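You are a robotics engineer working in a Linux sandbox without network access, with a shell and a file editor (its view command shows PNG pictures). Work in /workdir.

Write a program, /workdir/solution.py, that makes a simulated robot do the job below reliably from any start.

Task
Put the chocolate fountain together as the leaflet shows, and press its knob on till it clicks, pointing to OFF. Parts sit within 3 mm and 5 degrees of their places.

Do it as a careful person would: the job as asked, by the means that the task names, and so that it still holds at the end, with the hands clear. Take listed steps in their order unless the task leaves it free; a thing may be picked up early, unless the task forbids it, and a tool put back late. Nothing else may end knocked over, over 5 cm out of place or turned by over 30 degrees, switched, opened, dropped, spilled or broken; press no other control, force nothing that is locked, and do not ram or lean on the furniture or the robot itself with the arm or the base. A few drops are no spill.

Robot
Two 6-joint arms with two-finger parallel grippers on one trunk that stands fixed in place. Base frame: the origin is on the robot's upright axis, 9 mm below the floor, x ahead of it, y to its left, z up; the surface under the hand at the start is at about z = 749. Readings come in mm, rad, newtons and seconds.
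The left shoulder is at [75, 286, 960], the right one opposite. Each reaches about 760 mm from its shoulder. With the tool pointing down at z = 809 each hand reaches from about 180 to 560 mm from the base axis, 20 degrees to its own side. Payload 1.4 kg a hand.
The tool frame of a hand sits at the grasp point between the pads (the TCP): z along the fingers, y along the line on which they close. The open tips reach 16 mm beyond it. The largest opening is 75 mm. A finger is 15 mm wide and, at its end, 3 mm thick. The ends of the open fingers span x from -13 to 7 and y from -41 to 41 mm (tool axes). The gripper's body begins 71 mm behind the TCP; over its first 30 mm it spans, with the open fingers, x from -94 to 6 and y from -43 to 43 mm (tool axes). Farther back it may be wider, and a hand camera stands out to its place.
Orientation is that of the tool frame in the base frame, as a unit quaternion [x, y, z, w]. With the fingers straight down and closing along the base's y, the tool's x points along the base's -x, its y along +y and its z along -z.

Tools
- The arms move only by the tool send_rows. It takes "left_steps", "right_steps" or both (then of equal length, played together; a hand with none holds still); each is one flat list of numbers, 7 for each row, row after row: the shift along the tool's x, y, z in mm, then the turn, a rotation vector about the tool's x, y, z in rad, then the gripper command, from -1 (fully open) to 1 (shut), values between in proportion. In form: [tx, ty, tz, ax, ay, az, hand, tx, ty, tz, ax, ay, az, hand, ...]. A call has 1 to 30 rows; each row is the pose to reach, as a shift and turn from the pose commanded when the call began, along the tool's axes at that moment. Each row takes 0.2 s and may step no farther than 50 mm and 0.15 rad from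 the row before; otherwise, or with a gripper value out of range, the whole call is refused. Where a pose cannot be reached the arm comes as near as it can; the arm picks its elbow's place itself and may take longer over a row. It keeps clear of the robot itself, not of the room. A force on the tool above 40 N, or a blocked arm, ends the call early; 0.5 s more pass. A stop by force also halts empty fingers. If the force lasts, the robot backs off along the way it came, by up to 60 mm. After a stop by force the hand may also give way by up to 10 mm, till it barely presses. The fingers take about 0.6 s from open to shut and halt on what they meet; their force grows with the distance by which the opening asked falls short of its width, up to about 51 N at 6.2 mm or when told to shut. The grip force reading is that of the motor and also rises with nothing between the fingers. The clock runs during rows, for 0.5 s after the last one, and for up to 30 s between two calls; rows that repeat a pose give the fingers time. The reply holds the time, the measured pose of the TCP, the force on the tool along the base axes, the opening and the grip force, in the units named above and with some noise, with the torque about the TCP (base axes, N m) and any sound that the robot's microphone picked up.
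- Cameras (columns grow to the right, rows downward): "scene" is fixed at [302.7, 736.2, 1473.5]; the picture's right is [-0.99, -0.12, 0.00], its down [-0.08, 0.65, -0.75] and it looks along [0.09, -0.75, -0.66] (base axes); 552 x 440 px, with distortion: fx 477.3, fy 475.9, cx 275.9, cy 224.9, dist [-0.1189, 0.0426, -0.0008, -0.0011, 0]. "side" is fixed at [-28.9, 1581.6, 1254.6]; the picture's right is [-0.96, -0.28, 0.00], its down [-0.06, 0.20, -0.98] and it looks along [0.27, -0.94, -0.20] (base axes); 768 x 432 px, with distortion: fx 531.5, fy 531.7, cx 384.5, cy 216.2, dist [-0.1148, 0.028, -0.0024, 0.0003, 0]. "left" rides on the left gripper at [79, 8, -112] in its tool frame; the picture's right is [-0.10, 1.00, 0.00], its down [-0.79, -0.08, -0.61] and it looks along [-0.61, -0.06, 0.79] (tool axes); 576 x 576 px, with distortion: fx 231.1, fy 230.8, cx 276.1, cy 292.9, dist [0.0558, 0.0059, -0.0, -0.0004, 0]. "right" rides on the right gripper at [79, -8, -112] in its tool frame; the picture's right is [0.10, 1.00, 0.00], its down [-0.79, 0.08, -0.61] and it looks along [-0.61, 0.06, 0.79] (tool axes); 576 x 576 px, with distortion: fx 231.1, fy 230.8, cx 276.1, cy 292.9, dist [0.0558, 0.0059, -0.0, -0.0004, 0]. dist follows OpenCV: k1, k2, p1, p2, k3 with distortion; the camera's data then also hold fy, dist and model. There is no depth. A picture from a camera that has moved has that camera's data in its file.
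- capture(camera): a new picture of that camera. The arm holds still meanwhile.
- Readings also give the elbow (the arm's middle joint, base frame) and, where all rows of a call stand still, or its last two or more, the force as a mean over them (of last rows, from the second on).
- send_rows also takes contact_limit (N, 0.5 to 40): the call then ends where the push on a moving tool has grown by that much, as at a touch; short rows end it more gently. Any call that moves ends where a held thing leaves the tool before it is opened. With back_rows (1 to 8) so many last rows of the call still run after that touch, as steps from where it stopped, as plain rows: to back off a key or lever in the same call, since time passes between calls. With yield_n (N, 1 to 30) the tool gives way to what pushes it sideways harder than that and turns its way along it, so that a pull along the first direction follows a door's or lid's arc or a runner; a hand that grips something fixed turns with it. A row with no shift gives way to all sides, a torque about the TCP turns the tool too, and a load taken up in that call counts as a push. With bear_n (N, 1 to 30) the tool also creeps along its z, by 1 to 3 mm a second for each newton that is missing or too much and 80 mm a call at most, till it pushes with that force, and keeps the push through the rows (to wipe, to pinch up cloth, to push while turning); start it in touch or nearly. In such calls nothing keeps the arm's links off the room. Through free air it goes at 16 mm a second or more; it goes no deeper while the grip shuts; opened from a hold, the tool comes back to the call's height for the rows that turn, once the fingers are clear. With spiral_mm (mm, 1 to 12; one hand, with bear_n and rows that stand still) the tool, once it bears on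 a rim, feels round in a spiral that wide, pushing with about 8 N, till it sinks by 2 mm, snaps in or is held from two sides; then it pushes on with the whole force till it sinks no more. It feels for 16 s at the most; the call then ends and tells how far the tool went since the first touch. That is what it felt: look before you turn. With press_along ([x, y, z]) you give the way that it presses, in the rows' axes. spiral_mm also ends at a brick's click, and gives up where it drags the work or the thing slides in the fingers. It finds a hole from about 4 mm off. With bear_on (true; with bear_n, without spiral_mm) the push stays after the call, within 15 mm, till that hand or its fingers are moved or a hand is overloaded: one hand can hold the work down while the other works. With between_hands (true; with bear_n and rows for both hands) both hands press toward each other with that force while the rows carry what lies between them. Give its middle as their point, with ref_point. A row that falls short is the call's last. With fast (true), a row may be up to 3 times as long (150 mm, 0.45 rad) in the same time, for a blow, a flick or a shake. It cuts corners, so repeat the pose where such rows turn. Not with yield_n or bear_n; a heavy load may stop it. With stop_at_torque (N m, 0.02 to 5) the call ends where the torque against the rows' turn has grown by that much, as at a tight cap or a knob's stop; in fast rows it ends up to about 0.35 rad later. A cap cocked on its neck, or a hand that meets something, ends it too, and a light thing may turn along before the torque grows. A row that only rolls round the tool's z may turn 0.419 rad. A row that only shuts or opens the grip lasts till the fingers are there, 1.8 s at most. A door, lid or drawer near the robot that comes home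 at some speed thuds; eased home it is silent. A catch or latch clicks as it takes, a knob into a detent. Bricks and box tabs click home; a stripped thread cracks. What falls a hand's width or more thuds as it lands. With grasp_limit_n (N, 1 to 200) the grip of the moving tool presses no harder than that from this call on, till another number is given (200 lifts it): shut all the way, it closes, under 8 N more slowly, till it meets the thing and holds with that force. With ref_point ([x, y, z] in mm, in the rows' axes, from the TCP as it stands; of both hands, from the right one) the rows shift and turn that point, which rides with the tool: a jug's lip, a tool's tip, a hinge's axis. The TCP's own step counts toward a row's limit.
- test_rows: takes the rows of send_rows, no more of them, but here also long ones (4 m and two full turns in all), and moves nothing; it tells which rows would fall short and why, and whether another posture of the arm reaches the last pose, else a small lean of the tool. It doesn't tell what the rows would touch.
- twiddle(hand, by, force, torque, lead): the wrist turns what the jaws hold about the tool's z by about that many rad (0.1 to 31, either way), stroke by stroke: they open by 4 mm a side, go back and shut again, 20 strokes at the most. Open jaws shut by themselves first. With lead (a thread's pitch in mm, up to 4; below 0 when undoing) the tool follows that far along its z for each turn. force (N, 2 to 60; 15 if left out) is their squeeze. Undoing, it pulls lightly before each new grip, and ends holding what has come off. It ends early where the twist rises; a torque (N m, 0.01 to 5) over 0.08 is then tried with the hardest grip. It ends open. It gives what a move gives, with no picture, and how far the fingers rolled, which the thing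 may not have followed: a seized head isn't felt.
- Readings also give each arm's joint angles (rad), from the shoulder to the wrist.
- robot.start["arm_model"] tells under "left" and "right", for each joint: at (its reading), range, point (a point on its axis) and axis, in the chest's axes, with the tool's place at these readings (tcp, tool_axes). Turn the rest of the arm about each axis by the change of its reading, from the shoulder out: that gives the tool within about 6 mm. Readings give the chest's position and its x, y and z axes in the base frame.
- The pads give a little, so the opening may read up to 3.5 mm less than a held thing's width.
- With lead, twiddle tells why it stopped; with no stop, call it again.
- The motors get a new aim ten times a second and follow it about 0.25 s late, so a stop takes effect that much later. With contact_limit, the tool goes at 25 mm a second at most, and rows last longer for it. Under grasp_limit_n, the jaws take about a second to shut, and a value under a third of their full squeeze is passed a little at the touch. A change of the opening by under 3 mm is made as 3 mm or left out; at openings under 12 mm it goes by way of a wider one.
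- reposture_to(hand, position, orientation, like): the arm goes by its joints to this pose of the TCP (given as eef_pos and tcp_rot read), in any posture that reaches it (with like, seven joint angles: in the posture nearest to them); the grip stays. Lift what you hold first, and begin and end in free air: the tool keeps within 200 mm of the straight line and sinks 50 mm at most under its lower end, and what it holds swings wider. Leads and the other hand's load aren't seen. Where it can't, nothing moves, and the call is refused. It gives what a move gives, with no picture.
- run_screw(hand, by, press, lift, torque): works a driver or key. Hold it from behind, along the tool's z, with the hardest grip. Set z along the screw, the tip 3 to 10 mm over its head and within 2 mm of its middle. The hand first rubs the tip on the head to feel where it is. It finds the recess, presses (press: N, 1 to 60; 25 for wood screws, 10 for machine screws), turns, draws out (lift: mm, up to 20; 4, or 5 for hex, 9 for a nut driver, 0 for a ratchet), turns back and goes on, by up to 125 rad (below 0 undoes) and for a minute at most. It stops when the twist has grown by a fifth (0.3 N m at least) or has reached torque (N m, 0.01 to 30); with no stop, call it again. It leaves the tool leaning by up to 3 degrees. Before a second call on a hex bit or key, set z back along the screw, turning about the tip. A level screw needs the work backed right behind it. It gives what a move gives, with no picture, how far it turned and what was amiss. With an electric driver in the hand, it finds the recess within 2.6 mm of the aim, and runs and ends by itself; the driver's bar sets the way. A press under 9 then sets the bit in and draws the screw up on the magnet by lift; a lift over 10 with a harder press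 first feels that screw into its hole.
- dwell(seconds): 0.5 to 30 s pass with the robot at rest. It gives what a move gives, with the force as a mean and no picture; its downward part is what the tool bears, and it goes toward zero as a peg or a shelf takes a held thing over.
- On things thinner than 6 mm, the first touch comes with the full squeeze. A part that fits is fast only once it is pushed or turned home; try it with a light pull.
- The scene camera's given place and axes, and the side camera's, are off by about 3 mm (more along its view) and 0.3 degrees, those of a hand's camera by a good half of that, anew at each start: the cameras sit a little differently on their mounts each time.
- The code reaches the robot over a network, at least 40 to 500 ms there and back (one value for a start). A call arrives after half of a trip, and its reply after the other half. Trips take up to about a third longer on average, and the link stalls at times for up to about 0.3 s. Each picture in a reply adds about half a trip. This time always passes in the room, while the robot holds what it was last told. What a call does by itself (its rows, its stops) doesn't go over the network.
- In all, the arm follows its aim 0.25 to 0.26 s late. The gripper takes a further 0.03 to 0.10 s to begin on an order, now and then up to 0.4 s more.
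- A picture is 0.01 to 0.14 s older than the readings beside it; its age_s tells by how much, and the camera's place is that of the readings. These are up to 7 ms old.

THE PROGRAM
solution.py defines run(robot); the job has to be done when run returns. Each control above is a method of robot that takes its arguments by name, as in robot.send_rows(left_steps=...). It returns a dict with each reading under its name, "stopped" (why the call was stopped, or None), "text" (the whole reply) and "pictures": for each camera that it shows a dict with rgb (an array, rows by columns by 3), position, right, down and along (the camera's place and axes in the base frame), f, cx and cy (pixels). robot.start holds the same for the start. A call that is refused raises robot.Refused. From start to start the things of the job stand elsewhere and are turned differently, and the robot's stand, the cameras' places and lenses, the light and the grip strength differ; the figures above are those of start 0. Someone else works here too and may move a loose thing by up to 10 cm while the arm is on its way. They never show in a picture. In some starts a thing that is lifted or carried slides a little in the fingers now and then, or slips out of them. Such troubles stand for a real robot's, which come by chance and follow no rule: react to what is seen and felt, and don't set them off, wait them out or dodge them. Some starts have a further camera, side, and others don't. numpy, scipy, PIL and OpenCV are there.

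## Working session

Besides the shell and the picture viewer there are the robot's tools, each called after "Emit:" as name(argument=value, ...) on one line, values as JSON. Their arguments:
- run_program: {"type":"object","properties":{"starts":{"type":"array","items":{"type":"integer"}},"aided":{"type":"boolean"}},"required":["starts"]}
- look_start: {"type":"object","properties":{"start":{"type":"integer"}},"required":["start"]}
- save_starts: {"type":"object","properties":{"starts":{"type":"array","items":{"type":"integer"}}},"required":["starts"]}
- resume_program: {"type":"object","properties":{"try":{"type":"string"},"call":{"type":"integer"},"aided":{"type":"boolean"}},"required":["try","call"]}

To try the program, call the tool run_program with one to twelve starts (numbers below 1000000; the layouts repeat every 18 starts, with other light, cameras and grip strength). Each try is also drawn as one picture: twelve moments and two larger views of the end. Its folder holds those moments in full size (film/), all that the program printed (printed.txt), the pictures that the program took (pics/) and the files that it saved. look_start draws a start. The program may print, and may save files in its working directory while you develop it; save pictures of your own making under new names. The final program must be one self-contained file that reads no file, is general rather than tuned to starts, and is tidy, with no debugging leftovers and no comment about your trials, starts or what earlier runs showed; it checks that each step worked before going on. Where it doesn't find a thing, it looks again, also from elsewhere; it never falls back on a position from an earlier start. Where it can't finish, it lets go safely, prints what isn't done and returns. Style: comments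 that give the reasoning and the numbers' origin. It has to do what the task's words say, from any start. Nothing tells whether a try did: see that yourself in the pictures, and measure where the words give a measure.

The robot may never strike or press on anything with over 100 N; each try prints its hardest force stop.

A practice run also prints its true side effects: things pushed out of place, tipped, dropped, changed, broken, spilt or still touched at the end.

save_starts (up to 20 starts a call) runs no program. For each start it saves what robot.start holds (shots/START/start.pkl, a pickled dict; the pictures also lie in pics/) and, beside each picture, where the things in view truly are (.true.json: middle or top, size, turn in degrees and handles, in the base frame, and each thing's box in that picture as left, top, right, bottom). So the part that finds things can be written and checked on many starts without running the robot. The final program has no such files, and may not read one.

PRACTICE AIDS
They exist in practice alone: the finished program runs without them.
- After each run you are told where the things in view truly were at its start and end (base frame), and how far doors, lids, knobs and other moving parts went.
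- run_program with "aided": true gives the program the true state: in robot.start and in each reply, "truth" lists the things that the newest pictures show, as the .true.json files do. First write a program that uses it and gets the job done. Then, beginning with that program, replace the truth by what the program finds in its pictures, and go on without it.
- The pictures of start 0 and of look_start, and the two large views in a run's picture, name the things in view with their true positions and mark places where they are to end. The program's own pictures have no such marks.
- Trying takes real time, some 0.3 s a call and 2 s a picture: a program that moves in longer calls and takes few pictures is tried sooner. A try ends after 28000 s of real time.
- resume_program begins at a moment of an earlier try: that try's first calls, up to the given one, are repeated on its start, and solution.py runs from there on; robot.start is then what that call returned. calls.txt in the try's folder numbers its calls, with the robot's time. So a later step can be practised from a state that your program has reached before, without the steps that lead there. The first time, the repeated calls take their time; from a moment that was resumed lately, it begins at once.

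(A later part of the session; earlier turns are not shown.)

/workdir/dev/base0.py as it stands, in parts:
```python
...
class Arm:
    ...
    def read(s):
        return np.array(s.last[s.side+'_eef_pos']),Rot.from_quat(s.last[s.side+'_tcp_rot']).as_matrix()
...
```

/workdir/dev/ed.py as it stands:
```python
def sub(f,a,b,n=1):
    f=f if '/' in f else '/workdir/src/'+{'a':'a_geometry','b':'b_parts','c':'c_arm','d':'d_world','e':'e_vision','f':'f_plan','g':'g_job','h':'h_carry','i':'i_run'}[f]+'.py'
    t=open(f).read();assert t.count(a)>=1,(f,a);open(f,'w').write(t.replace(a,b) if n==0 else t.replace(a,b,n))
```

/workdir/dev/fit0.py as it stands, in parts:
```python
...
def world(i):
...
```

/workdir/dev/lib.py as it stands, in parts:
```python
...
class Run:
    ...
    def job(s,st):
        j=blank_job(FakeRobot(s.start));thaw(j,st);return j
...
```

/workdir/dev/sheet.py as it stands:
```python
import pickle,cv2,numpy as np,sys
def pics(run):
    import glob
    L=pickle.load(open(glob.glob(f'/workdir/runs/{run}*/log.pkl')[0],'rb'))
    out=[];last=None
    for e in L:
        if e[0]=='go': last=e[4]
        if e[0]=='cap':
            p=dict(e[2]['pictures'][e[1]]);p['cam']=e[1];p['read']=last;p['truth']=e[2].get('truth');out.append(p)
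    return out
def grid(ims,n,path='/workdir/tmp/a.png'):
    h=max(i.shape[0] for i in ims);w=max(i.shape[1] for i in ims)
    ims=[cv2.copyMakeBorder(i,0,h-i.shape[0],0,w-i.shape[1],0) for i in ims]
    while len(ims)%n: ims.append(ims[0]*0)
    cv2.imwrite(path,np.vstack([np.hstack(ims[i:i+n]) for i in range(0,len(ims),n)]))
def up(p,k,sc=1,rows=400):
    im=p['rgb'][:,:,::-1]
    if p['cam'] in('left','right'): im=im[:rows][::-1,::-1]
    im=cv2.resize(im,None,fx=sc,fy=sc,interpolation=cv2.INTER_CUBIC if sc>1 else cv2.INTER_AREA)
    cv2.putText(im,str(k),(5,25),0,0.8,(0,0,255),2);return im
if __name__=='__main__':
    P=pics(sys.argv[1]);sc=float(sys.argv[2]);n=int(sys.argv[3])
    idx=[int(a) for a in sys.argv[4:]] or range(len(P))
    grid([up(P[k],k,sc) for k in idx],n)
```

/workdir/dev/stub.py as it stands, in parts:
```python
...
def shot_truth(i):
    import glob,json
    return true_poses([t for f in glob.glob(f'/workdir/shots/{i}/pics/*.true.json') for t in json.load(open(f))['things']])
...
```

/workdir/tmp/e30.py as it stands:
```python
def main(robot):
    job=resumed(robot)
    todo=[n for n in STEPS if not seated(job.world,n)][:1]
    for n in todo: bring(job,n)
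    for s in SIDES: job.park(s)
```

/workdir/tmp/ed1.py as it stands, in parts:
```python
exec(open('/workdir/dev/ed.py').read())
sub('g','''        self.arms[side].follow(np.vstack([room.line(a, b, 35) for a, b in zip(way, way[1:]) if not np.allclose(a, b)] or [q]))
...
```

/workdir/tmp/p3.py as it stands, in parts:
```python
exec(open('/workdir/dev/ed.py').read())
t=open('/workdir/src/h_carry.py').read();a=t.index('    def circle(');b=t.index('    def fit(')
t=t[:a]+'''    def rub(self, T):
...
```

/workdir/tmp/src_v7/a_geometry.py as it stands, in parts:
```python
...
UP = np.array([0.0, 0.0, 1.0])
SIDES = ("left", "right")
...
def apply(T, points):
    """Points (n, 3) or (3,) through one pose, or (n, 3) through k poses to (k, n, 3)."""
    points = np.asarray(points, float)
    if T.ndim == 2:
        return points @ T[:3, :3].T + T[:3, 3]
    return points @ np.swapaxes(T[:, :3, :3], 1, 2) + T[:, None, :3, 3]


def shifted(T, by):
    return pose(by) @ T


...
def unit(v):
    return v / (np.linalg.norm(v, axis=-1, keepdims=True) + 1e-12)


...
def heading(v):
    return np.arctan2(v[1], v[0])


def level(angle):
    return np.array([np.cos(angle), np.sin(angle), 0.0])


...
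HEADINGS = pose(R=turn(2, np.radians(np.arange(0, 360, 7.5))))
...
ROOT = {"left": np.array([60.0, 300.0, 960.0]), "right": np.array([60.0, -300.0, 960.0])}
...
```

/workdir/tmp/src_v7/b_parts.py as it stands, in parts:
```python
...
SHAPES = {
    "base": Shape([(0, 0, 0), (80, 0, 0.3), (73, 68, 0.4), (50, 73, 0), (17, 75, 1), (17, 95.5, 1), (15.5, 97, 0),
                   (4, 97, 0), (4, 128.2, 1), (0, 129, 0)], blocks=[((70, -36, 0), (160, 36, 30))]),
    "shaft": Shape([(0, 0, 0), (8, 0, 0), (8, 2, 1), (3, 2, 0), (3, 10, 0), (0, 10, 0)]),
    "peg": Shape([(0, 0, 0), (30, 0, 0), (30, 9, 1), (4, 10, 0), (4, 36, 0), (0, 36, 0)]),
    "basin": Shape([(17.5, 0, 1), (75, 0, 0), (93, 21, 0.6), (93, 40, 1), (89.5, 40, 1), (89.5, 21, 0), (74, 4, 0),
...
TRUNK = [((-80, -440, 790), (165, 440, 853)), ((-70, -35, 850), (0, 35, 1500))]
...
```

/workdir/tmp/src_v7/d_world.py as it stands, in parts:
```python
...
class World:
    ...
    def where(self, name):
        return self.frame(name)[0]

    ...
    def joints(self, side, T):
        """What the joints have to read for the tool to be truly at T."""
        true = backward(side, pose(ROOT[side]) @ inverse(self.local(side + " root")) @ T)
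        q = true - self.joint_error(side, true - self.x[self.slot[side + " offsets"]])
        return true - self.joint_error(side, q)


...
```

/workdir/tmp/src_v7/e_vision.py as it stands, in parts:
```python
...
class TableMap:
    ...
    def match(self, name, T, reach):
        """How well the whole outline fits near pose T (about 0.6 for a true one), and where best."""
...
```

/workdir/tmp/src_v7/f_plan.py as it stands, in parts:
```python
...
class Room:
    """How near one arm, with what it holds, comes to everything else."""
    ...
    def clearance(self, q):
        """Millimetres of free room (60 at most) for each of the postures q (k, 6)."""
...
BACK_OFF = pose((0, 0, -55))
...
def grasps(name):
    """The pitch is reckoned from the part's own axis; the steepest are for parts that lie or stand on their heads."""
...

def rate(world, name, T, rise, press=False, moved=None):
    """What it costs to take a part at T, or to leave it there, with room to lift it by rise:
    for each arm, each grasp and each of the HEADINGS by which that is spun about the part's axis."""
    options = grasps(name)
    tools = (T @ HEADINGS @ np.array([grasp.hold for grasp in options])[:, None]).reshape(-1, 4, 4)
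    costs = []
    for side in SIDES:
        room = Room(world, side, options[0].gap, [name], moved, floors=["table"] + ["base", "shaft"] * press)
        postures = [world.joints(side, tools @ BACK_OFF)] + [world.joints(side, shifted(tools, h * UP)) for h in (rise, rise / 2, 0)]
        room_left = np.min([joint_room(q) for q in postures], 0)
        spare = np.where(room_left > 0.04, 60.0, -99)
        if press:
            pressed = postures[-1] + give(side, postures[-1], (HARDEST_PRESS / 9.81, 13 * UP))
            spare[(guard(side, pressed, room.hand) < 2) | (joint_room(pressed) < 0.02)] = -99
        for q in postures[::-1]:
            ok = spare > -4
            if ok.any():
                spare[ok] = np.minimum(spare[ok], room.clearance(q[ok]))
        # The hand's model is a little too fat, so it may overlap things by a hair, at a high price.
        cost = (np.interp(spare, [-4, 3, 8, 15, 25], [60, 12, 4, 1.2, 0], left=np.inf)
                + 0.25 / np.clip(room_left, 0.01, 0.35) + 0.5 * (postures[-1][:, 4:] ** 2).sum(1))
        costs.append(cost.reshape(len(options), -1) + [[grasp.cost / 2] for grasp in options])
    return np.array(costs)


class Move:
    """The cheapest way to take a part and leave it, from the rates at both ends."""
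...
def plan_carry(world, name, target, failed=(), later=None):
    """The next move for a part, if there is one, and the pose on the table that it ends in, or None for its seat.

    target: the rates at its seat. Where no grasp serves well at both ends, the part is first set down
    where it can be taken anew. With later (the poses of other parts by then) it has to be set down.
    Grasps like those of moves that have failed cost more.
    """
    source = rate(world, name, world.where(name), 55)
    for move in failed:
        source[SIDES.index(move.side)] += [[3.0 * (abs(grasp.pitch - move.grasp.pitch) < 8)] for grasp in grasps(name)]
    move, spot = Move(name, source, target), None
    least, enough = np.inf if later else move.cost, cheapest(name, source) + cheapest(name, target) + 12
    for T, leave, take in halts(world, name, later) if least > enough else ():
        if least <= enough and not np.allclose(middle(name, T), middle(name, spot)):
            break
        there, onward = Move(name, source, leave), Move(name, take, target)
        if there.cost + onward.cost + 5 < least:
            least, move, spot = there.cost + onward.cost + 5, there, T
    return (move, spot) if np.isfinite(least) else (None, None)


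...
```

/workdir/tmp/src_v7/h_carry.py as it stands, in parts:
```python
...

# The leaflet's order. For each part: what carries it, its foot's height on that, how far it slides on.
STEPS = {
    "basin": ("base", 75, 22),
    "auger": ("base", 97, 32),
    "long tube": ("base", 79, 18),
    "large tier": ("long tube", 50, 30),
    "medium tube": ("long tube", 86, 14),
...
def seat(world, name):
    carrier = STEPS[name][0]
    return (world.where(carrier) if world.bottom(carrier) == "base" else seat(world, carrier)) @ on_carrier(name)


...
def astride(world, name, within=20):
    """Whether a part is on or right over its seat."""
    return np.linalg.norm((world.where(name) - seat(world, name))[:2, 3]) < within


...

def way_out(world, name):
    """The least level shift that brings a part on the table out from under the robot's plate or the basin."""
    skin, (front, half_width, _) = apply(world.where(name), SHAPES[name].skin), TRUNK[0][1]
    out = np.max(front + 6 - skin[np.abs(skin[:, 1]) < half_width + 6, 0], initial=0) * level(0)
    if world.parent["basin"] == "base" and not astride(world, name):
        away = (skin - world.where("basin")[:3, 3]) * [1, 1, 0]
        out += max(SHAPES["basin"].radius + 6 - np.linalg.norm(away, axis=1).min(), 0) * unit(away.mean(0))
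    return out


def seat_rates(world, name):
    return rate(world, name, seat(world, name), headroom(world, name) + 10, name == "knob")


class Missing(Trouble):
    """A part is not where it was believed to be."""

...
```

```bash
cd /workdir && cat > tmp/x.py <<'EOF'
exec(open('/workdir/dev/ed.py').read())
sub('f','''def rate(world, name, T, rise, press=False, moved=None):
    """What it costs to take a part at T, or to leave it there, with room to lift it by rise:
    for each arm, each grasp and each of the HEADINGS by which that is spun about the part's axis."""
    options = grasps(name)
''','''def way_out(world, name):
    """The least level shift that brings a part on the table out from under the robot's plate or the basin."""
    skin, (front, half_width, _) = apply(world.where(name), SHAPES[name].skin), TRUNK[0][1]
    out = np.max(front + 6 - skin[np.abs(skin[:, 1]) < half_width + 6, 0], initial=0) * level(0)
    if world.parent["basin"] == "base" and not astride(world, name):
        away = (skin - world.where("basin")[:3, 3]) * [1, 1, 0]
        out += max(SHAPES["basin"].radius + 6 - np.linalg.norm(away, axis=1).min(), 0) * unit(away.mean(0))
    return out


def rate(world, name, T, rise, press=False, moved=None, out=np.zeros(3)):
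    """What it costs to take a part at T, or to leave it there, with room to draw it out and lift it by rise:
    for each arm, each grasp and each of the HEADINGS by which that is spun about the part's axis."""
    options = grasps(name)
    stations = [out + rise * UP, out + rise / 2 * UP, *np.linspace(0 * out, out, int(np.linalg.norm(out) / 35) + 1)[::-1]]
''')
sub('f','''        postures = [world.joints(side, tools @ BACK_OFF)] + [world.joints(side, shifted(tools, h * UP)) for h in (rise, rise / 2, 0)]
''','''        postures = [world.joints(side, tools @ BACK_OFF)] + [world.joints(side, shifted(tools, by)) for by in stations]
''')
sub('f','''    source = rate(world, name, world.where(name), 55)
''','''    source = rate(world, name, world.where(name), 55, out=way_out(world, name))
''')
t=open('/workdir/src/h_carry.py').read();a=t.index('def way_out');b=t.index('def seat_rates');open('/workdir/src/h_carry.py','w').write(t[:a]+t[b:])
EOF
python3 tmp/x.py; cat > tmp/b4.py <<'EOF'
exec(open('/workdir/dev/lib.py').read())
for run in('037_start205','025_start43'):
    R=Run(run)
    n=[n for n,s in R.state.items() if s[3] in('take','assemble') and s[4][0]=='basin'][0];j=R.job(R.state[n]);w=j.world
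    out=way_out(w,'basin');tg=seat_rates(w,'basin');print(run,n,out,w.where('basin')[:3,3])
    for f in(0,.5,.7,1):
        src=rate(w,'basin',w.where('basin'),55*(f==1),out=f*out)
        for s in(0,1):
            x=src.copy();x[1-s]=np.inf;m=Move('basin',x,tg);print(' ',f,SIDES[s],round(m.cost,1),m.grasp.pitch,np.degrees(heading((w.where('basin')@m.take)[:,0])).round(),m.grasp.hold[:3,3],'source alone',round(x.min(),1))
EOF
python3 tmp/b4.py; dev/sum 025_start43 600
```

```text
037_start205 90 [136.8   0.    0. ] [126.9 278.8 742.4]
  0 left 5.0 -20 -60.0 [ 2.1 91.2 36.6] source alone 2.8
  0 right 2.9 40 105.0 [ -3.9 -91.2  35.6] source alone 2.1
  0.5 left 5.0 -20 -60.0 [ 2.1 91.2 36.6] source alone 2.8
  0.5 right 5.6 35 90.0 [ -3.4 -91.2  35.9] source alone 4.8
  0.7 left 5.0 -20 -60.0 [ 2.1 91.2 36.6] source alone 2.8
  0.7 right inf -20 0.0 [  2.1 -91.2  36.6] source alone inf
  1 left 5.1 -20 -60.0 [ 2.1 91.2 36.6] source alone 2.9
  1 right inf -20 0.0 [  2.1 -91.2  36.6] source alone inf
025_start43 87 [134.6   0.    0. ] [129.3 278.1 744.2]
  0 left 4.7 -20 -58.0 [ 2.1 91.2 36.6] source alone 2.5
  0 right 2.6 45 107.0 [ -4.2 -91.2  35.2] source alone 1.8
  0.5 left 4.7 -20 -58.0 [ 2.1 91.2 36.6] source alone 2.5
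  0.5 right 6.1 35 92.0 [ -3.4 -91.2  35.9] source alone 5.4
  0.7 left 4.7 -20 -58.0 [ 2.1 91.2 36.6] source alone 2.5
  0.7 right 12.5 35 85.0 [ -3.4 -91.2  35.9] source alone 11.8
  1 left 4.7 -20 -65.0 [ 2.1 91.2 36.6] source alone 2.6
  1 right inf -20 2.0 [  2.1 -91.2  36.6] source alone inf
== 025_start43 END 593 1844.7 cpu 197.083
@kn ** MOVED at call 77 knob [283. 187. 755.] -> [285. 195. 755.] tilt 0;@ba ** MOVED at call 97 basin [131. 279. 763.] -> [136. 282. 764.] tilt 1;@metu ** MOVED at call 238 medium tube [497. 237. 781.] -> [485. 287. 781.] tilt 0; !! medium tube missing; 242 817s FIND_AGAIN medium tube; [call 253 ['stopped in row 6 (left hand): held thing left tool; commanded pose is now measured one'] stopped in row 6 (left hand): held thing left tool; commanded pose is now measured one ]; !! left arm was stopped: stopped in row 6 (left hand): held thing left tool; commanded pose is now measured one; 257 860s FIND_AGAIN medium tube;@shtu [call 345 ['stopped in row 8 (left hand): held thing left tool; commanded pose is now measured one'] stopped in row 8 (left hand): held thing left tool; commanded pose is now measured one ]; !! left arm was stopped: stopped in row 8 (left hand): held thing left tool; commanded pose is now measured one; 349 1154s FIND_AGAIN short tube;@smti [call 393 ['stopped in row 9 (left hand): held thing left tool; commanded pose is now measured one'] stopped in row 9 (left hand): held thing left tool; commanded pose is now measured one ]; !! left arm was stopped: stopped in row 9 (left hand): held thing left tool; commanded pose is now measured one; 397 1292s FIND_AGAIN small tier;@kn ** MOVED at call 468 knob [451. -74. 755.] -> [445. -67. 755.] tilt 0; ** MOVED at call 470 knob [445. -66. 755.] -> [441. -62. 755.] tilt 0; !! knob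 missing; 478 1517s FIND_AGAIN knob; [call 577 ['heard: snap'] None ]; 
```

```bash
cd /workdir && cat > tmp/x.py <<'EOF'
t=open('/workdir/src/h_carry.py').read();a=t.index("# The leaflet's order.");b=t.index('def seat_rates')
block=t[a:b].rstrip('\n');open('/workdir/src/h_carry.py','w').write(t[:a]+t[b:])
d=open('/workdir/src/d_world.py').read().rstrip('\n')
open('/workdir/src/d_world.py','w').write(d+'\n\n\n# ---------------------------------------------------------------- where the parts belong\n\n'+block+'\n')
EOF
python3 tmp/x.py; python3 dev/resume.py tmp/e30.py 037_start205:90
```

```text
323296
```

Emit:
resume_program(try="037_start205", call=90, aided=true)

```text
start 205: the program ran to its end; ended at 372 s after 42 calls; force stops 0; side effects: none; picture: runs/038_start205/film.png
truly, at the start (base frame, mm): fountain base middle [363.0, 63.0, 811.0], turned -41.0 degrees; fountain basin middle [131.0, 279.0, 766.0], turned 127.0 degrees; long column tube middle [361.0, 250.0, 796.0], turned 176.0 degrees; large fountain tier middle [444.0, -206.0, 764.0], turned -156.0 degrees; medium column tube middle [497.0, 237.0, 784.0], turned -113.0 degrees; medium fountain tier middle [571.0, -68.0, 762.0], turned 120.0 degrees; short column tube middle [563.0, 111.0, 776.0], turned 138.0 degrees; small fountain tier middle [292.0, 321.0, 760.0], turned -52.0 degrees; fountain crown middle [418.0, 329.0, 764.0], turned 49.0 degrees; fountain auger middle [690.0, 7.0, 852.0], turned -66.0 degrees; fountain knob middle [283.0, 187.0, 758.0], turned -16.0 degrees; fountain leaflet middle [587.0, 391.0, 879.0], turned -60.0 degrees
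truly, at the end (base frame, mm): fountain base middle [363.0, 63.0, 811.0], turned -41.0 degrees; fountain basin middle [389.0, 93.0, 841.0], turned -128.0 degrees; long column tube middle [351.0, -102.0, 796.0], turned 159.0 degrees; large fountain tier middle [444.0, -206.0, 764.0], turned -156.0 degrees; medium column tube middle [497.0, 237.0, 784.0], turned -113.0 degrees; medium fountain tier middle [571.0, -68.0, 762.0], turned 120.0 degrees; short column tube middle [563.0, 111.0, 776.0], turned 138.0 degrees; small fountain tier middle [439.0, -61.0, 760.0], turned -128.0 degrees; fountain crown middle [418.0, 329.0, 764.0], turned 49.0 degrees; fountain auger middle [690.0, 7.0, 852.0], turned -66.0 degrees; fountain knob middle [411.0, 238.0, 758.0], turned 150.0 degrees
truly, parts that move: date tag printer roll cover turns from 0 (shut) to 100 (open) degrees: -0 at the start, -0 to -0 on the way, -0 at the end
```

```bash
cd /workdir && dev/lg 038_start205 0 200 150 | head -50
```

```text
resumed 037_start205:90
 91 263s ASSEMBLE basin cpu 0
 92 267s TAKE basin left p-20 y-8 w3.5 c5 cpu 2
 93 gap 30 -> 30.1
 96 277s look#0 left basin:99/39 crown:72/85
 98 279s look#1 left basin:90/37 crown:62/22
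 99 285s ease left [0.4 -0.1 0.1] trim [-0 -0 -0 -0 -0 1] F [-2.5 0.7 0.3]
 ** MOVED at call 100 basin [131 279 766] -> [134 275 766] tilt 0
 100 gap 0 -> 4.3
 103 304s ease left [-0.4 -1.6 1.9] trim [-0 -0 -0 -0 -0 1] F [-1.9 -0.6 -0.8]
 105 307s look#2 left basin:83/100 crown:83/101
 105 307s FIT basin left p-20 y-8 w3.5 c5 cpu 2
 108 319s ease left [0.5 2 -1.9] rel [1.9 0.9 60.1] lean 0.3 trim [0 2 1 -0 -3 -1] F [-1.6 0.4 -2.8]
 111 325s look#3 left base:51/60 basin:91/96 lotu:59/28
 112 325s look#4 right base:72/74 basin:75/162 metu:62/65
 113 330s ease left [0.1 0.9 -0.3] rel [0.9 0.4 61.7] lean 0.5 trim [0 3 -0 1 -5 -2] F [-0.4 -0.6 -2.4]
 114 334s ease left [1.1 -0.1 -0.3] rel [0.7 -0.9 44.2] lean 0.2 trim [0 3 -0 1 -5 -2] F [2.3 0 -2.2]
 115 338s ease left [2.2 -0.6 2.2] rel [1.1 -2.1 29.2] lean 0.6 trim [0 3 -0 1 -5 -2] F [0.7 0.3 -2.4]
 116 338s look#5 left base:76/74 basin:87/97
 117 338s look#6 right base:72/67 basin:78/202 metu:58/27
 118 344s ease left [-0.5 -0.4 0.5] rel [-0.6 0.1 27.5] lean 0.7 trim [0 2 1 1 -2 -1] F [-1.6 0.2 -2.6]
 119 348s ease left [-0 -0.4 -0.6] rel [-0.3 -0.3 6.4] lean 0.6 trim [0 2 1 1 -2 -1] F [1.3 0 -3.2]
 120 351s ease left [1.1 -0.6 3.7] rel [0.3 -1.2 0.7] lean 0.7 trim [0 2 1 1 -2 -1] F [0.9 0.2 -2 ]
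 121 354s ease left [0.7 -1.1 3.3] rel [-0.4 -1.3 0.3] lean 0.6 trim [0 2 1 1 -2 -1] F [2.9 0.2 1.7]
 122 354s look#7 left base:84/82 basin:86/69
 123 354s look#8 right base:85/54 basin:89/164 metu:63/46
 125 gap 30 -> 29.9
 127 359s look#9 left base:31/70 basin:90/139 lotu:59/25 meti:89/43 knob:62/45
 128 359s look#10 right base:84/51 basin:83/179 metu:69/46
END 132 372.3 cpu 5.100871777
```

Emit:
save_starts(starts=[300,301,302,303,304,305,306,307,308,309,310,311,312,313,314,315,316,317,318,319])

```text
shots/300: start.pkl, pics/000_scene.true.json, pics/000_right.true.json, pics/000_left.true.json, pics/000_side.true.json
shots/301: start.pkl, pics/000_scene.true.json, pics/000_right.true.json, pics/000_left.true.json, pics/000_side.true.json
shots/302: start.pkl, pics/000_scene.true.json, pics/000_right.true.json, pics/000_left.true.json, pics/000_side.true.json
shots/303: start.pkl, pics/000_scene.true.json, pics/000_right.true.json, pics/000_left.true.json, pics/000_side.true.json
shots/304: start.pkl, pics/000_scene.true.json, pics/000_right.true.json, pics/000_left.true.json, pics/000_side.true.json
shots/305: start.pkl, pics/000_scene.true.json, pics/000_right.true.json, pics/000_left.true.json, pics/000_side.true.json
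shots/306: start.pkl, pics/000_scene.true.json, pics/000_right.true.json, pics/000_left.true.json, pics/000_side.true.json
shots/307: start.pkl, pics/000_scene.true.json, pics/000_right.true.json, pics/000_left.true.json, pics/000_side.true.json
shots/308: start.pkl, pics/000_scene.true.json, pics/000_right.true.json, pics/000_left.true.json, pics/000_side.true.json
shots/309: start.pkl, pics/000_scene.true.json, pics/000_right.true.json, pics/000_left.true.json, pics/000_side.true.json
shots/310: start.pkl, pics/000_scene.true.json, pics/000_right.true.json, pics/000_left.true.json, pics/000_side.true.json
shots/311: start.pkl, pics/000_scene.true.json, pics/000_right.true.json, pics/000_left.true.json, pics/000_side.true.json
shots/312: start.pkl, pics/000_scene.true.json, pics/000_right.true.json, pics/000_left.true.json, pics/000_side.true.json
shots/313: start.pkl, pics/000_scene.true.json, pics/000_right.true.json, pics/000_left.true.json, pics/000_side.true.json
shots/314: start.pkl, pics/000_scene.true.json, pics/000_right.true.json, pics/000_left.true.json, pics/000_side.true.json
shots/315: start.pkl, pics/000_scene.true.json, pics/000_right.true.json, pics/000_left.true.json, pics/000_side.true.json
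shots/316: start.pkl, pics/000_scene.true.json, pics/000_right.true.json, pics/000_left.true.json, pics/000_side.true.json
shots/317: start.pkl, pics/000_scene.true.json, pics/000_right.true.json, pics/000_left.true.json, pics/000_side.true.json
shots/318: start.pkl, pics/000_scene.true.json, pics/000_right.true.json, pics/000_left.true.json, pics/000_side.true.json
shots/319: start.pkl, pics/000_scene.true.json, pics/000_right.true.json, pics/000_left.true.json, pics/000_side.true.json
```

```bash
cd /workdir; cat dev/dry.py
```

```text
exec(open('/workdir/dev/lib.py').read())
# kinematic dry run with a perfect arm and no pictures: python3 dev/dry.py [starts]
import io,contextlib,collections
def send(s,aims,**k):
    aims=np.array(aims);s.robot.t+=len(aims)*.2+.8;s.aim=aims[-1];q=s.aim.copy()
    for _ in range(3): q=q+s.aim-s.resting(q)
    s.q=np.clip(q,Q_LOW,Q_HIGH);s.gap=max((1-s.grip)*37.5,s.robot.width)
    if s.load[0]<-1: s.clicks+=1
Arm.send=send
def one(i):
    st=pickle.load(open(f'/workdir/shots/{i}/start.pkl','rb'));R=FakeRobot(st);R.t=0;R.width=0;job=Job(R);w=job.world;W=shot_truth(i);out=[];t=time.time()
    w.x[w.slot['table']][2]=W['base'][2,3]-740
    for s in SIDES: w.x[w.slot[s+' root']][4]=-.016
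    class V:
        def share(s,*a,**k): return .8
    def look(cam,*a,**k):
        v=V();v.seen=collections.defaultdict(lambda:(.8,100),{n:(.8,100) for n in w.parts()});v.absorb=lambda *a,**k:v.seen;v.camera=cam;return v
    def discover(views,names,*a,**k):
        for n in names: job.stand(n,W[n],1)
    job.find_again=lambda n:(job.astray.discard(n),job.doubtful.discard(n))
    job.look=look;job.discover=discover
    ci=Carry.__init__
    def init(s,job,name,m): ci(s,job,name,m);R.width=m.grasp.width;out.append(f'{sn(name)}:{m.side[0]}{m.grasp.pitch}'+(f'w{m.grasp.width}y{np.degrees(heading(m.put[:,0])):.0f}' if name=='knob' else '')+f'/{m.cost:.0f}')
    Carry.__init__=init
    def tr(s,*a):
        f=sys._getframe(1);x=''
        if f.f_code.co_name=='route':
            L=f.f_locals;x=f" {sys._getframe(3).f_code.co_name} {L['spare']}";fr=freeze(job);pickle.dump(((fr[0],fr[1],{}),L['self'].side,L['ends']),open(f'/workdir/tmp/dry{i}.pkl','wb'))
        out.append('!'+a[0].replace('the ','').replace(' hand has no free','').replace('there is ','')+x+'!')
    Trouble.__init__=tr
    with contextlib.redirect_stdout(io.StringIO()) as buf:
        try:
            J=globals()['Job'];globals()['Job']=lambda r:job;run(R)
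        except Trouble as e: out.append('FAILED at '+'/'.join(f'{f.name}:{f.lineno}' for f in traceback.extract_tb(e.__traceback__)[1:]))
        except Exception: out.append(traceback.format_exc())
    out+=["F:"+l for l in buf.getvalue().split("\n") if l.startswith(("Stopping","Not fit"))]
    keep=[o for k,o in enumerate(out) if any(p[0] in '!FT' for p in out[k:k+2]) or o[:4] in('knob','base') or o[-3:-2]=='/' and int(o[-2:])>12 or sum(p[:4]==o[:4] for p in out)>1]
    return f"{i} {' '.join(keep)} {R.t:.0f}s cpu {time.time()-t:.0f}"
if __name__=='__main__':
    from multiprocessing import Pool
    with Pool(2,maxtasksperchild=1) as p:
        for r in p.imap(one,[int(a) for a in sys.argv[1:]] or LAYOUTS): print(r,flush=True)
```

Emit:
save_starts(starts=[320,321,322,323,324,325,326,327,328,329,330,331,332,333,334,335,336,337,338,339])

```text
shots/320: start.pkl, pics/000_scene.true.json, pics/000_right.true.json, pics/000_left.true.json, pics/000_side.true.json
shots/321: start.pkl, pics/000_scene.true.json, pics/000_right.true.json, pics/000_left.true.json, pics/000_side.true.json
shots/322: start.pkl, pics/000_scene.true.json, pics/000_right.true.json, pics/000_left.true.json, pics/000_side.true.json
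shots/323: start.pkl, pics/000_scene.true.json, pics/000_right.true.json, pics/000_left.true.json, pics/000_side.true.json
shots/324: start.pkl, pics/000_scene.true.json, pics/000_right.true.json, pics/000_left.true.json, pics/000_side.true.json
shots/325: start.pkl, pics/000_scene.true.json, pics/000_right.true.json, pics/000_left.true.json, pics/000_side.true.json
shots/326: start.pkl, pics/000_scene.true.json, pics/000_right.true.json, pics/000_left.true.json, pics/000_side.true.json
shots/327: start.pkl, pics/000_scene.true.json, pics/000_right.true.json, pics/000_left.true.json, pics/000_side.true.json
shots/328: start.pkl, pics/000_scene.true.json, pics/000_right.true.json, pics/000_left.true.json, pics/000_side.true.json
shots/329: start.pkl, pics/000_scene.true.json, pics/000_right.true.json, pics/000_left.true.json, pics/000_side.true.json
shots/330: start.pkl, pics/000_scene.true.json, pics/000_right.true.json, pics/000_left.true.json, pics/000_side.true.json
shots/331: start.pkl, pics/000_scene.true.json, pics/000_right.true.json, pics/000_left.true.json, pics/000_side.true.json
shots/332: start.pkl, pics/000_scene.true.json, pics/000_right.true.json, pics/000_left.true.json, pics/000_side.true.json
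shots/333: start.pkl, pics/000_scene.true.json, pics/000_right.true.json, pics/000_left.true.json, pics/000_side.true.json
shots/334: start.pkl, pics/000_scene.true.json, pics/000_right.true.json, pics/000_left.true.json, pics/000_side.true.json
shots/335: start.pkl, pics/000_scene.true.json, pics/000_right.true.json, pics/000_left.true.json, pics/000_side.true.json
shots/336: start.pkl, pics/000_scene.true.json, pics/000_right.true.json, pics/000_left.true.json, pics/000_side.true.json
shots/337: start.pkl, pics/000_scene.true.json, pics/000_right.true.json, pics/000_left.true.json, pics/000_side.true.json
shots/338: start.pkl, pics/000_scene.true.json, pics/000_right.true.json, pics/000_left.true.json, pics/000_side.true.json
shots/339: start.pkl, pics/000_scene.true.json, pics/000_right.true.json, pics/000_left.true.json, pics/000_side.true.json
```

Emit:
save_starts(starts=[340,341,342,343,344,345,346,347,348,349,350,351,352,353,354,355,356,357,358,359])

```text
shots/340: start.pkl, pics/000_scene.true.json, pics/000_right.true.json, pics/000_left.true.json, pics/000_side.true.json
shots/341: start.pkl, pics/000_scene.true.json, pics/000_right.true.json, pics/000_left.true.json, pics/000_side.true.json
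shots/342: start.pkl, pics/000_scene.true.json, pics/000_right.true.json, pics/000_left.true.json, pics/000_side.true.json
shots/343: start.pkl, pics/000_scene.true.json, pics/000_right.true.json, pics/000_left.true.json, pics/000_side.true.json
shots/344: start.pkl, pics/000_scene.true.json, pics/000_right.true.json, pics/000_left.true.json, pics/000_side.true.json
shots/345: start.pkl, pics/000_scene.true.json, pics/000_right.true.json, pics/000_left.true.json, pics/000_side.true.json
shots/346: start.pkl, pics/000_scene.true.json, pics/000_right.true.json, pics/000_left.true.json, pics/000_side.true.json
shots/347: start.pkl, pics/000_scene.true.json, pics/000_right.true.json, pics/000_left.true.json, pics/000_side.true.json
shots/348: start.pkl, pics/000_scene.true.json, pics/000_right.true.json, pics/000_left.true.json, pics/000_side.true.json
shots/349: start.pkl, pics/000_scene.true.json, pics/000_right.true.json, pics/000_left.true.json, pics/000_side.true.json
shots/350: start.pkl, pics/000_scene.true.json, pics/000_right.true.json, pics/000_left.true.json, pics/000_side.true.json
shots/351: start.pkl, pics/000_scene.true.json, pics/000_right.true.json, pics/000_left.true.json, pics/000_side.true.json
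shots/352: start.pkl, pics/000_scene.true.json, pics/000_right.true.json, pics/000_left.true.json, pics/000_side.true.json
shots/353: start.pkl, pics/000_scene.true.json, pics/000_right.true.json, pics/000_left.true.json, pics/000_side.true.json
shots/354: start.pkl, pics/000_scene.true.json, pics/000_right.true.json, pics/000_left.true.json, pics/000_side.true.json
shots/355: start.pkl, pics/000_scene.true.json, pics/000_right.true.json, pics/000_left.true.json, pics/000_side.true.json
shots/356: start.pkl, pics/000_scene.true.json, pics/000_right.true.json, pics/000_left.true.json, pics/000_side.true.json
shots/357: start.pkl, pics/000_scene.true.json, pics/000_right.true.json, pics/000_left.true.json, pics/000_side.true.json
shots/358: start.pkl, pics/000_scene.true.json, pics/000_right.true.json, pics/000_left.true.json, pics/000_side.true.json
shots/359: start.pkl, pics/000_scene.true.json, pics/000_right.true.json, pics/000_left.true.json, pics/000_side.true.json
```

Emit:
save_starts(starts=[360,361,362,363,364,365,366,367,368,369,370,371,372,373,374,375,376,377,378,379])

```text
shots/360: start.pkl, pics/000_scene.true.json, pics/000_right.true.json, pics/000_left.true.json, pics/000_side.true.json
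shots/361: start.pkl, pics/000_scene.true.json, pics/000_right.true.json, pics/000_left.true.json, pics/000_side.true.json
shots/362: start.pkl, pics/000_scene.true.json, pics/000_right.true.json, pics/000_left.true.json, pics/000_side.true.json
shots/363: start.pkl, pics/000_scene.true.json, pics/000_right.true.json, pics/000_left.true.json, pics/000_side.true.json
shots/364: start.pkl, pics/000_scene.true.json, pics/000_right.true.json, pics/000_left.true.json, pics/000_side.true.json
shots/365: start.pkl, pics/000_scene.true.json, pics/000_right.true.json, pics/000_left.true.json, pics/000_side.true.json
shots/366: start.pkl, pics/000_scene.true.json, pics/000_right.true.json, pics/000_left.true.json, pics/000_side.true.json
shots/367: start.pkl, pics/000_scene.true.json, pics/000_right.true.json, pics/000_left.true.json, pics/000_side.true.json
shots/368: start.pkl, pics/000_scene.true.json, pics/000_right.true.json, pics/000_left.true.json, pics/000_side.true.json
shots/369: start.pkl, pics/000_scene.true.json, pics/000_right.true.json, pics/000_left.true.json, pics/000_side.true.json
shots/370: start.pkl, pics/000_scene.true.json, pics/000_right.true.json, pics/000_left.true.json, pics/000_side.true.json
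shots/371: start.pkl, pics/000_scene.true.json, pics/000_right.true.json, pics/000_left.true.json, pics/000_side.true.json
shots/372: start.pkl, pics/000_scene.true.json, pics/000_right.true.json, pics/000_left.true.json, pics/000_side.true.json
shots/373: start.pkl, pics/000_scene.true.json, pics/000_right.true.json, pics/000_left.true.json, pics/000_side.true.json
shots/374: start.pkl, pics/000_scene.true.json, pics/000_right.true.json, pics/000_left.true.json, pics/000_side.true.json
shots/375: start.pkl, pics/000_scene.true.json, pics/000_right.true.json, pics/000_left.true.json, pics/000_side.true.json
shots/376: start.pkl, pics/000_scene.true.json, pics/000_right.true.json, pics/000_left.true.json, pics/000_side.true.json
shots/377: start.pkl, pics/000_scene.true.json, pics/000_right.true.json, pics/000_left.true.json, pics/000_side.true.json
shots/378: start.pkl, pics/000_scene.true.json, pics/000_right.true.json, pics/000_left.true.json, pics/000_side.true.json
shots/379: start.pkl, pics/000_scene.true.json, pics/000_right.true.json, pics/000_left.true.json, pics/000_side.true.json
```

```bash
cd /workdir; cat > tmp/b5.py <<'EOF'
exec(open('/workdir/dev/lib.py').read())
import collections
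G=collections.defaultdict(list)
for i in sorted(int(os.path.basename(d)) for d in glob.glob('/workdir/shots/*')):
    W=shot_truth(i)
    if 'base' not in W: print('nobase',i);continue
    key=(i%18,tuple((W['base'][:2,3]/8).round()));
    key=next((k for k in G if k[0]==key[0] and np.abs(np.subtract(k[1],key[1])).max()<2),key)
    G[key].append(i)
for k in sorted(G):
    W=shot_truth(G[k][0]);far=max((min(np.linalg.norm((T[:3,3]-ROOT[s])[:2]) for s in SIDES),n) for n,T in W.items() if n in STEPS)
    print(k[0],W['base'][:2,3].round(),round(np.degrees(heading(W['base'][:,0]))),len(G[k]),G[k][:5],round(far[0]),far[1])
EOF
python3 tmp/b5.py
```

```text
0 [399. -77.] 175 7 [0, 18, 72, 90, 108] 544 short tube
0 [458.  18.] 175 6 [36, 54, 126, 306, 342] 593 short tube
1 [ 519. -230.] 171 13 [1, 19, 37, 55, 73] 573 small tier
2 [378.  -8.] 9 8 [2, 20, 38, 74, 92] 628 auger
2 [427.   2.] 9 4 [56, 110, 326, 362] 678 auger
3 [409. 146.] -168 12 [3, 21, 39, 57, 75] 685 crown
4 [ 460. -136.] 175 12 [4, 22, 40, 58, 76] 519 small tier
5 [ 476. -113.] 2 12 [5, 23, 41, 59, 77] 591 auger
6 [461. 271.] -146 12 [6, 24, 42, 60, 78] 682 auger
7 [389.  93.] -131 7 [43, 97, 115, 313, 331] 695 auger
7 [430. -23.] -176 1 [79] 625 medium tube
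7 [489.  16.] -176 2 [7, 61] 661 medium tube
7 [540. -47.] -131 2 [25, 133] 800 auger
8 [ 490. -137.] 164 11 [8, 26, 44, 62, 80] 585 small tier
9 [500.  79.] 13 11 [9, 27, 45, 63, 81] 676 auger
10 [414.  -5.] 177 9 [10, 28, 46, 64, 100] 546 short tube
10 [467.  42.] 177 2 [82, 316] 610 short tube
11 [445. -68.] 165 8 [11, 47, 83, 101, 119] 614 short tube
11 [462.  30.] 165 1 [29] 611 auger
11 [503. -28.] 165 1 [317] 667 short tube
11 [520.  71.] 165 1 [65] 675 auger
12 [ 451. -182.] 172 12 [12, 30, 48, 66, 84] 548 medium tube
13 [ 487. -207.] -11 12 [13, 31, 49, 67, 85] 636 small tier
14 [405. -18.] -176 4 [14, 32, 104, 122] 585 crown
14 [446.  39.] -176 8 [50, 68, 86, 302, 320] 612 crown
15 [ 433. -195.] -172 12 [15, 33, 51, 69, 87] 618 long tube
16 [446. -24.] -1 12 [16, 34, 52, 70, 88] 650 crown
17 [506. 122.] -169 12 [17, 35, 53, 71, 89] 737 auger
```

```bash
cd /workdir && for d in runs/028_* runs/035_* runs/037_*; do n=${d##*start}; echo "$(basename $d) L$((n%18)) presses $(grep -c PRESS $d/printed.txt) rubs $(grep RUB $d/printed.txt | awk '{print $4}' | sort | uniq -c | tr -s ' \n' ' ') $(grep 'FIT knob' $d/printed.txt | tail -1 | awk '{print $5,$6,$7,$8,$9}') $(grep -B0 -A1 'snap' $d/printed.txt | tail -1 | sed 's/.*F //' | tr -s ' ')"; done
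```

```text
028_start144 L0 presses 2 rubs  1 basin  right p-15 y135 w32 c10 [-1.1 -1.4 15.5]
028_start145 L1 presses 1 rubs  1 auger 1 knob  right p-25 y142 w32 c5 [ 0.5 0.1 14.7]
028_start147 L3 presses 1 rubs  1 auger  left p-15 y-135 w32 c7 [ 0.8 2.2 11.2]
028_start150 L6 presses 1 rubs  1 knob  right p50 y30 w32 c8 [-0.7 -0.7 16. ]
028_start151 L7 presses 1 rubs  2 knob  right p-25 y128 w32 c9 [-0.4 -1.8 14.8]
028_start152 L8 presses 1 rubs  1 long  left p-25 y-142 w32 c5 [ 1.2 -0.7 15.2]
028_start155 L11 presses 1 rubs  right p-25 y142 w32 c5 [-0.1 0.1 13.5]
028_start158 L14 presses 1 rubs  right p-30 y105 w32 c14 [ 0.9 2.5 17.1]
028_start159 L15 presses 1 rubs  1 knob  right p-25 y112 w32 c9 [ 2.7 -0.5 11.8]
028_start161 L17 presses 1 rubs  right p-15 y135 w32 c6 [ 3.6 5.8 17.5]
035_start164 L2 presses 1 rubs  left p-30 y-105 w32 c14 [-6.4 1.3 17.5]
035_start167 L5 presses 1 rubs  right p-25 y112 w32 c9 [-6.9 -0.2 13.7]
035_start168 L6 presses 1 rubs  1 knob 1 medium  right p50 y30 w32 c9 [ 0.2 1.9 14.7]
035_start29 L11 presses 1 rubs  right p-25 y158 w32 c6 [ 0.2 -0.8 15.9]
035_start36 L0 presses 1 rubs  right p-15 y135 w32 c6 [-0.9 -1.9 16.5]
035_start50 L14 presses 1 rubs  right p-15 y128 w32 c5 [ 1.4 1.6 17.5]
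035_start56 L2 presses 1 rubs  left p-25 y-105 w32 c14 [ 4.4 -1.7 11.4]
035_start65 L11 presses 1 rubs  1 auger 1 long 1 medium  right p45 y0 w12 c3 [ 2.2 2.6 16.2]
035_start79 L7 presses 1 rubs  1 crown 2 knob 1 medium 1 small  right p-25 y128 w32 c7 [-1.4 -3.7 13.6]
035_start82 L10 presses 1 rubs  left p-25 y-135 w32 c6 [ 2. -1.6 14.6]
037_start199 L1 presses 1 rubs  1 auger  right p-25 y135 w32 c5 [ 2.1 1.8 14. ]
037_start200 L2 presses 1 rubs  2 knob  left p-15 y-120 w32 c9 [ 7.3 -2.8 16.2]
037_start202 L4 presses 1 rubs  right p-25 y142 w32 c6 [ 1.2 0.6 13.8]
037_start205 L7 presses 1 rubs  1 long  left p-15 y-142 w32 c6 [-2.5 2.7 13.5]
037_start207 L9 presses 1 rubs  left p-25 y-120 w32 c8 [-1.9 -0.9 12.5]
037_start208 L10 presses 1 rubs  right p-15 y135 w32 c6 [ 1.4 1.6 12.8]
037_start210 L12 presses 1 rubs  right p-25 y135 w32 c5 [ 2.6 1.2 15.7]
037_start211 L13 presses 1 rubs  right p-25 y112 w32 c10 [-2.5 0.7 15.5]
037_start214 L16 presses 5 rubs  12 knob  right p-25 y120 w32 c12 [ 7.5 1.6 15.4]
037_start215 L17 presses 1 rubs  right p-15 y135 w32 c5 [ 0.4 0.6 17.5]
```

```bash
cd /workdir && cat > tmp/b6.py <<'EOF'
exec(open('/workdir/dev/lib.py').read())
for run in('037_start214','037_start211','037_start207','035_start167'):
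    R=Run(run)
    n=[n for n,s in R.state.items() if s[3] in('take','assemble') and s[4][0]=='knob'][0];j=R.job(R.state[n]);w=j.world
    tg=seat_rates(w,'knob');G=grasps('knob');S=seat(w,'knob');print(run,S[:3,3],np.degrees(heading(w.where('base')[:,0])).round())
    for g,x in enumerate(G):
        if x.width==12: tg[:,g,np.abs(HEADINGS[:,0,1])>.01]=np.inf
    for i in np.argsort(tg.ravel())[:12 if '214' in run else 3]:
        s,g,h=np.unravel_index(i,tg.shape);T=S@HEADINGS[h]@G[g].hold;q=w.joints(SIDES[s],T);q2=w.joints(SIDES[s],T@BACK_OFF)
        print('  ',SIDES[s],G[g].pitch,G[g].width,h*7.5,round(tg[s,g,h],1),np.round(q,2).tolist(),round(q2[2],2),Room(w,SIDES[s],42,['knob'],floors=['table','base','shaft']).clearance(q[None]))
EOF
python3 tmp/b6.py
```

```text
037_start214 [546.8 -48.9 773. ] -21.0
   right -35 32 120.0 4.5 [0.22, 1.3, 0.71, 1.07, -0.61, 1.58] 0.59 [24.2]
   right -30 32 120.0 4.9 [0.24, 1.29, 0.7, 1.1, -0.52, 1.6] 0.57 [20.4]
   right -35 32 112.5 5.0 [0.23, 1.15, 1.03, 0.82, -0.6, 1.75] 1.0 [17.9]
   right -30 32 112.5 5.7 [0.25, 1.14, 0.99, 0.88, -0.51, 1.76] 0.96 [14.9]
   right -25 32 120.0 6.1 [0.26, 1.28, 0.67, 1.13, -0.43, 1.62] 0.53 [17.]
   right -25 32 112.5 6.7 [0.27, 1.14, 0.94, 0.93, -0.42, 1.77] 0.9 [11.5]
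   right -35 32 105.0 8.1 [0.24, 1.04, 1.24, 0.62, -0.57, 1.91] 1.26 [11.9]
   right -30 32 105.0 10.1 [0.26, 1.04, 1.19, 0.7, -0.49, 1.92] 1.2 [8.9]
   right -15 32 112.5 12.5 [0.32, 1.18, 0.8, 1.07, -0.25, 1.81] 0.71 [4.8]
   right -25 32 105.0 12.5 [0.28, 1.05, 1.13, 0.78, -0.4, 1.92] 1.12 [6.3]
   right 50 32 300.0 13.6 [0.28, 1.22, 0.75, 1.01, -0.87, -1.44] 0.6 [4.2]
   right 50 32 292.5 16.5 [0.29, 1.08, 1.05, 0.7, -0.84, -1.24] 1.02 [2.7]
037_start211 [ 583.1 -254.3  762.4] -30.0
   right -35 32 112.5 5.2 [-0.18, 1.28, 0.8, 1.1, -0.61, 1.55] 0.67 [17.4]
   right -30 32 112.5 5.9 [-0.16, 1.25, 0.82, 1.09, -0.52, 1.58] 0.7 [13.9]
   right -25 32 112.5 6.7 [-0.14, 1.23, 0.83, 1.1, -0.44, 1.61] 0.71 [11.]
037_start207 [598.  128.5 772.4] 35.0
   left -35 32 240.0 4.1 [-0.07, 1.25, 0.82, 0.94, 0.6, -1.73] 0.78 [23.3]
   left -30 32 240.0 4.4 [-0.09, 1.24, 0.79, 0.99, 0.51, -1.74] 0.74 [19.8]
   left -25 32 240.0 5.4 [-0.11, 1.25, 0.74, 1.05, 0.43, -1.76] 0.68 [15.9]
035_start167 [ 569.2 -143.6  774.7] -22.0
   right -35 32 112.5 4.6 [0.03, 1.24, 0.83, 1.03, -0.65, 1.58] 0.73 [18.5]
   right -30 32 112.5 5.4 [0.06, 1.22, 0.83, 1.05, -0.56, 1.6] 0.72 [15.]
   right -25 32 112.5 6.5 [0.08, 1.21, 0.81, 1.08, -0.47, 1.62] 0.7 [11.6]
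```

```bash
cd /workdir && cat > tmp/b7.py <<'EOF'
import glob,pickle,re,numpy as np
D=[]
for d in glob.glob('runs/037_*')+glob.glob('runs/035_*'):
    log={e[3]:e[4] for e in pickle.load(open(d+'/log.pkl','rb')) if e[0]=='go'};prev={}
    for l in open(d+'/printed.txt'):
        m=re.match(r'\s*(\d+)\s+\d+s\s+ease (\w+) \[(.*?)\].*trim \[(.*?)\]',l)
        if m:
            n,s=int(m[1]),m[2]
            if prev.get(s)!=m[4]: D.append([log[n][s+'_joint angles'][3],*map(float,m[3].split())])
            prev[s]=m[4]
D=np.array(D)
for a,b in zip(E:=[.3,.6,.7,.8,.9,1,1.2,1.5,2,3.2],E[1:]):
    x=D[(D[:,0]>=a)&(D[:,0]<b)];print(a,b,len(x),np.median(np.hypot(x[:,1],x[:,2])).round(1),np.median(abs(x[:,3])).round(1),np.percentile(np.linalg.norm(x[:,1:],axis=1),90).round(1))
EOF
python3 tmp/b7.py
```

```text
0.3 0.6 5 43.6 11.9 62.5
0.6 0.7 25 2.1 2.5 7.9
0.7 0.8 62 1.3 2.4 6.2
0.8 0.9 62 1.2 2.5 7.2
0.9 1 36 1.0 1.8 6.2
1 1.2 63 0.9 2.0 4.1
1.2 1.5 175 1.0 1.1 4.2
1.5 2 323 0.9 1.1 3.4
2 3.2 205 1.1 0.8 2.5
```

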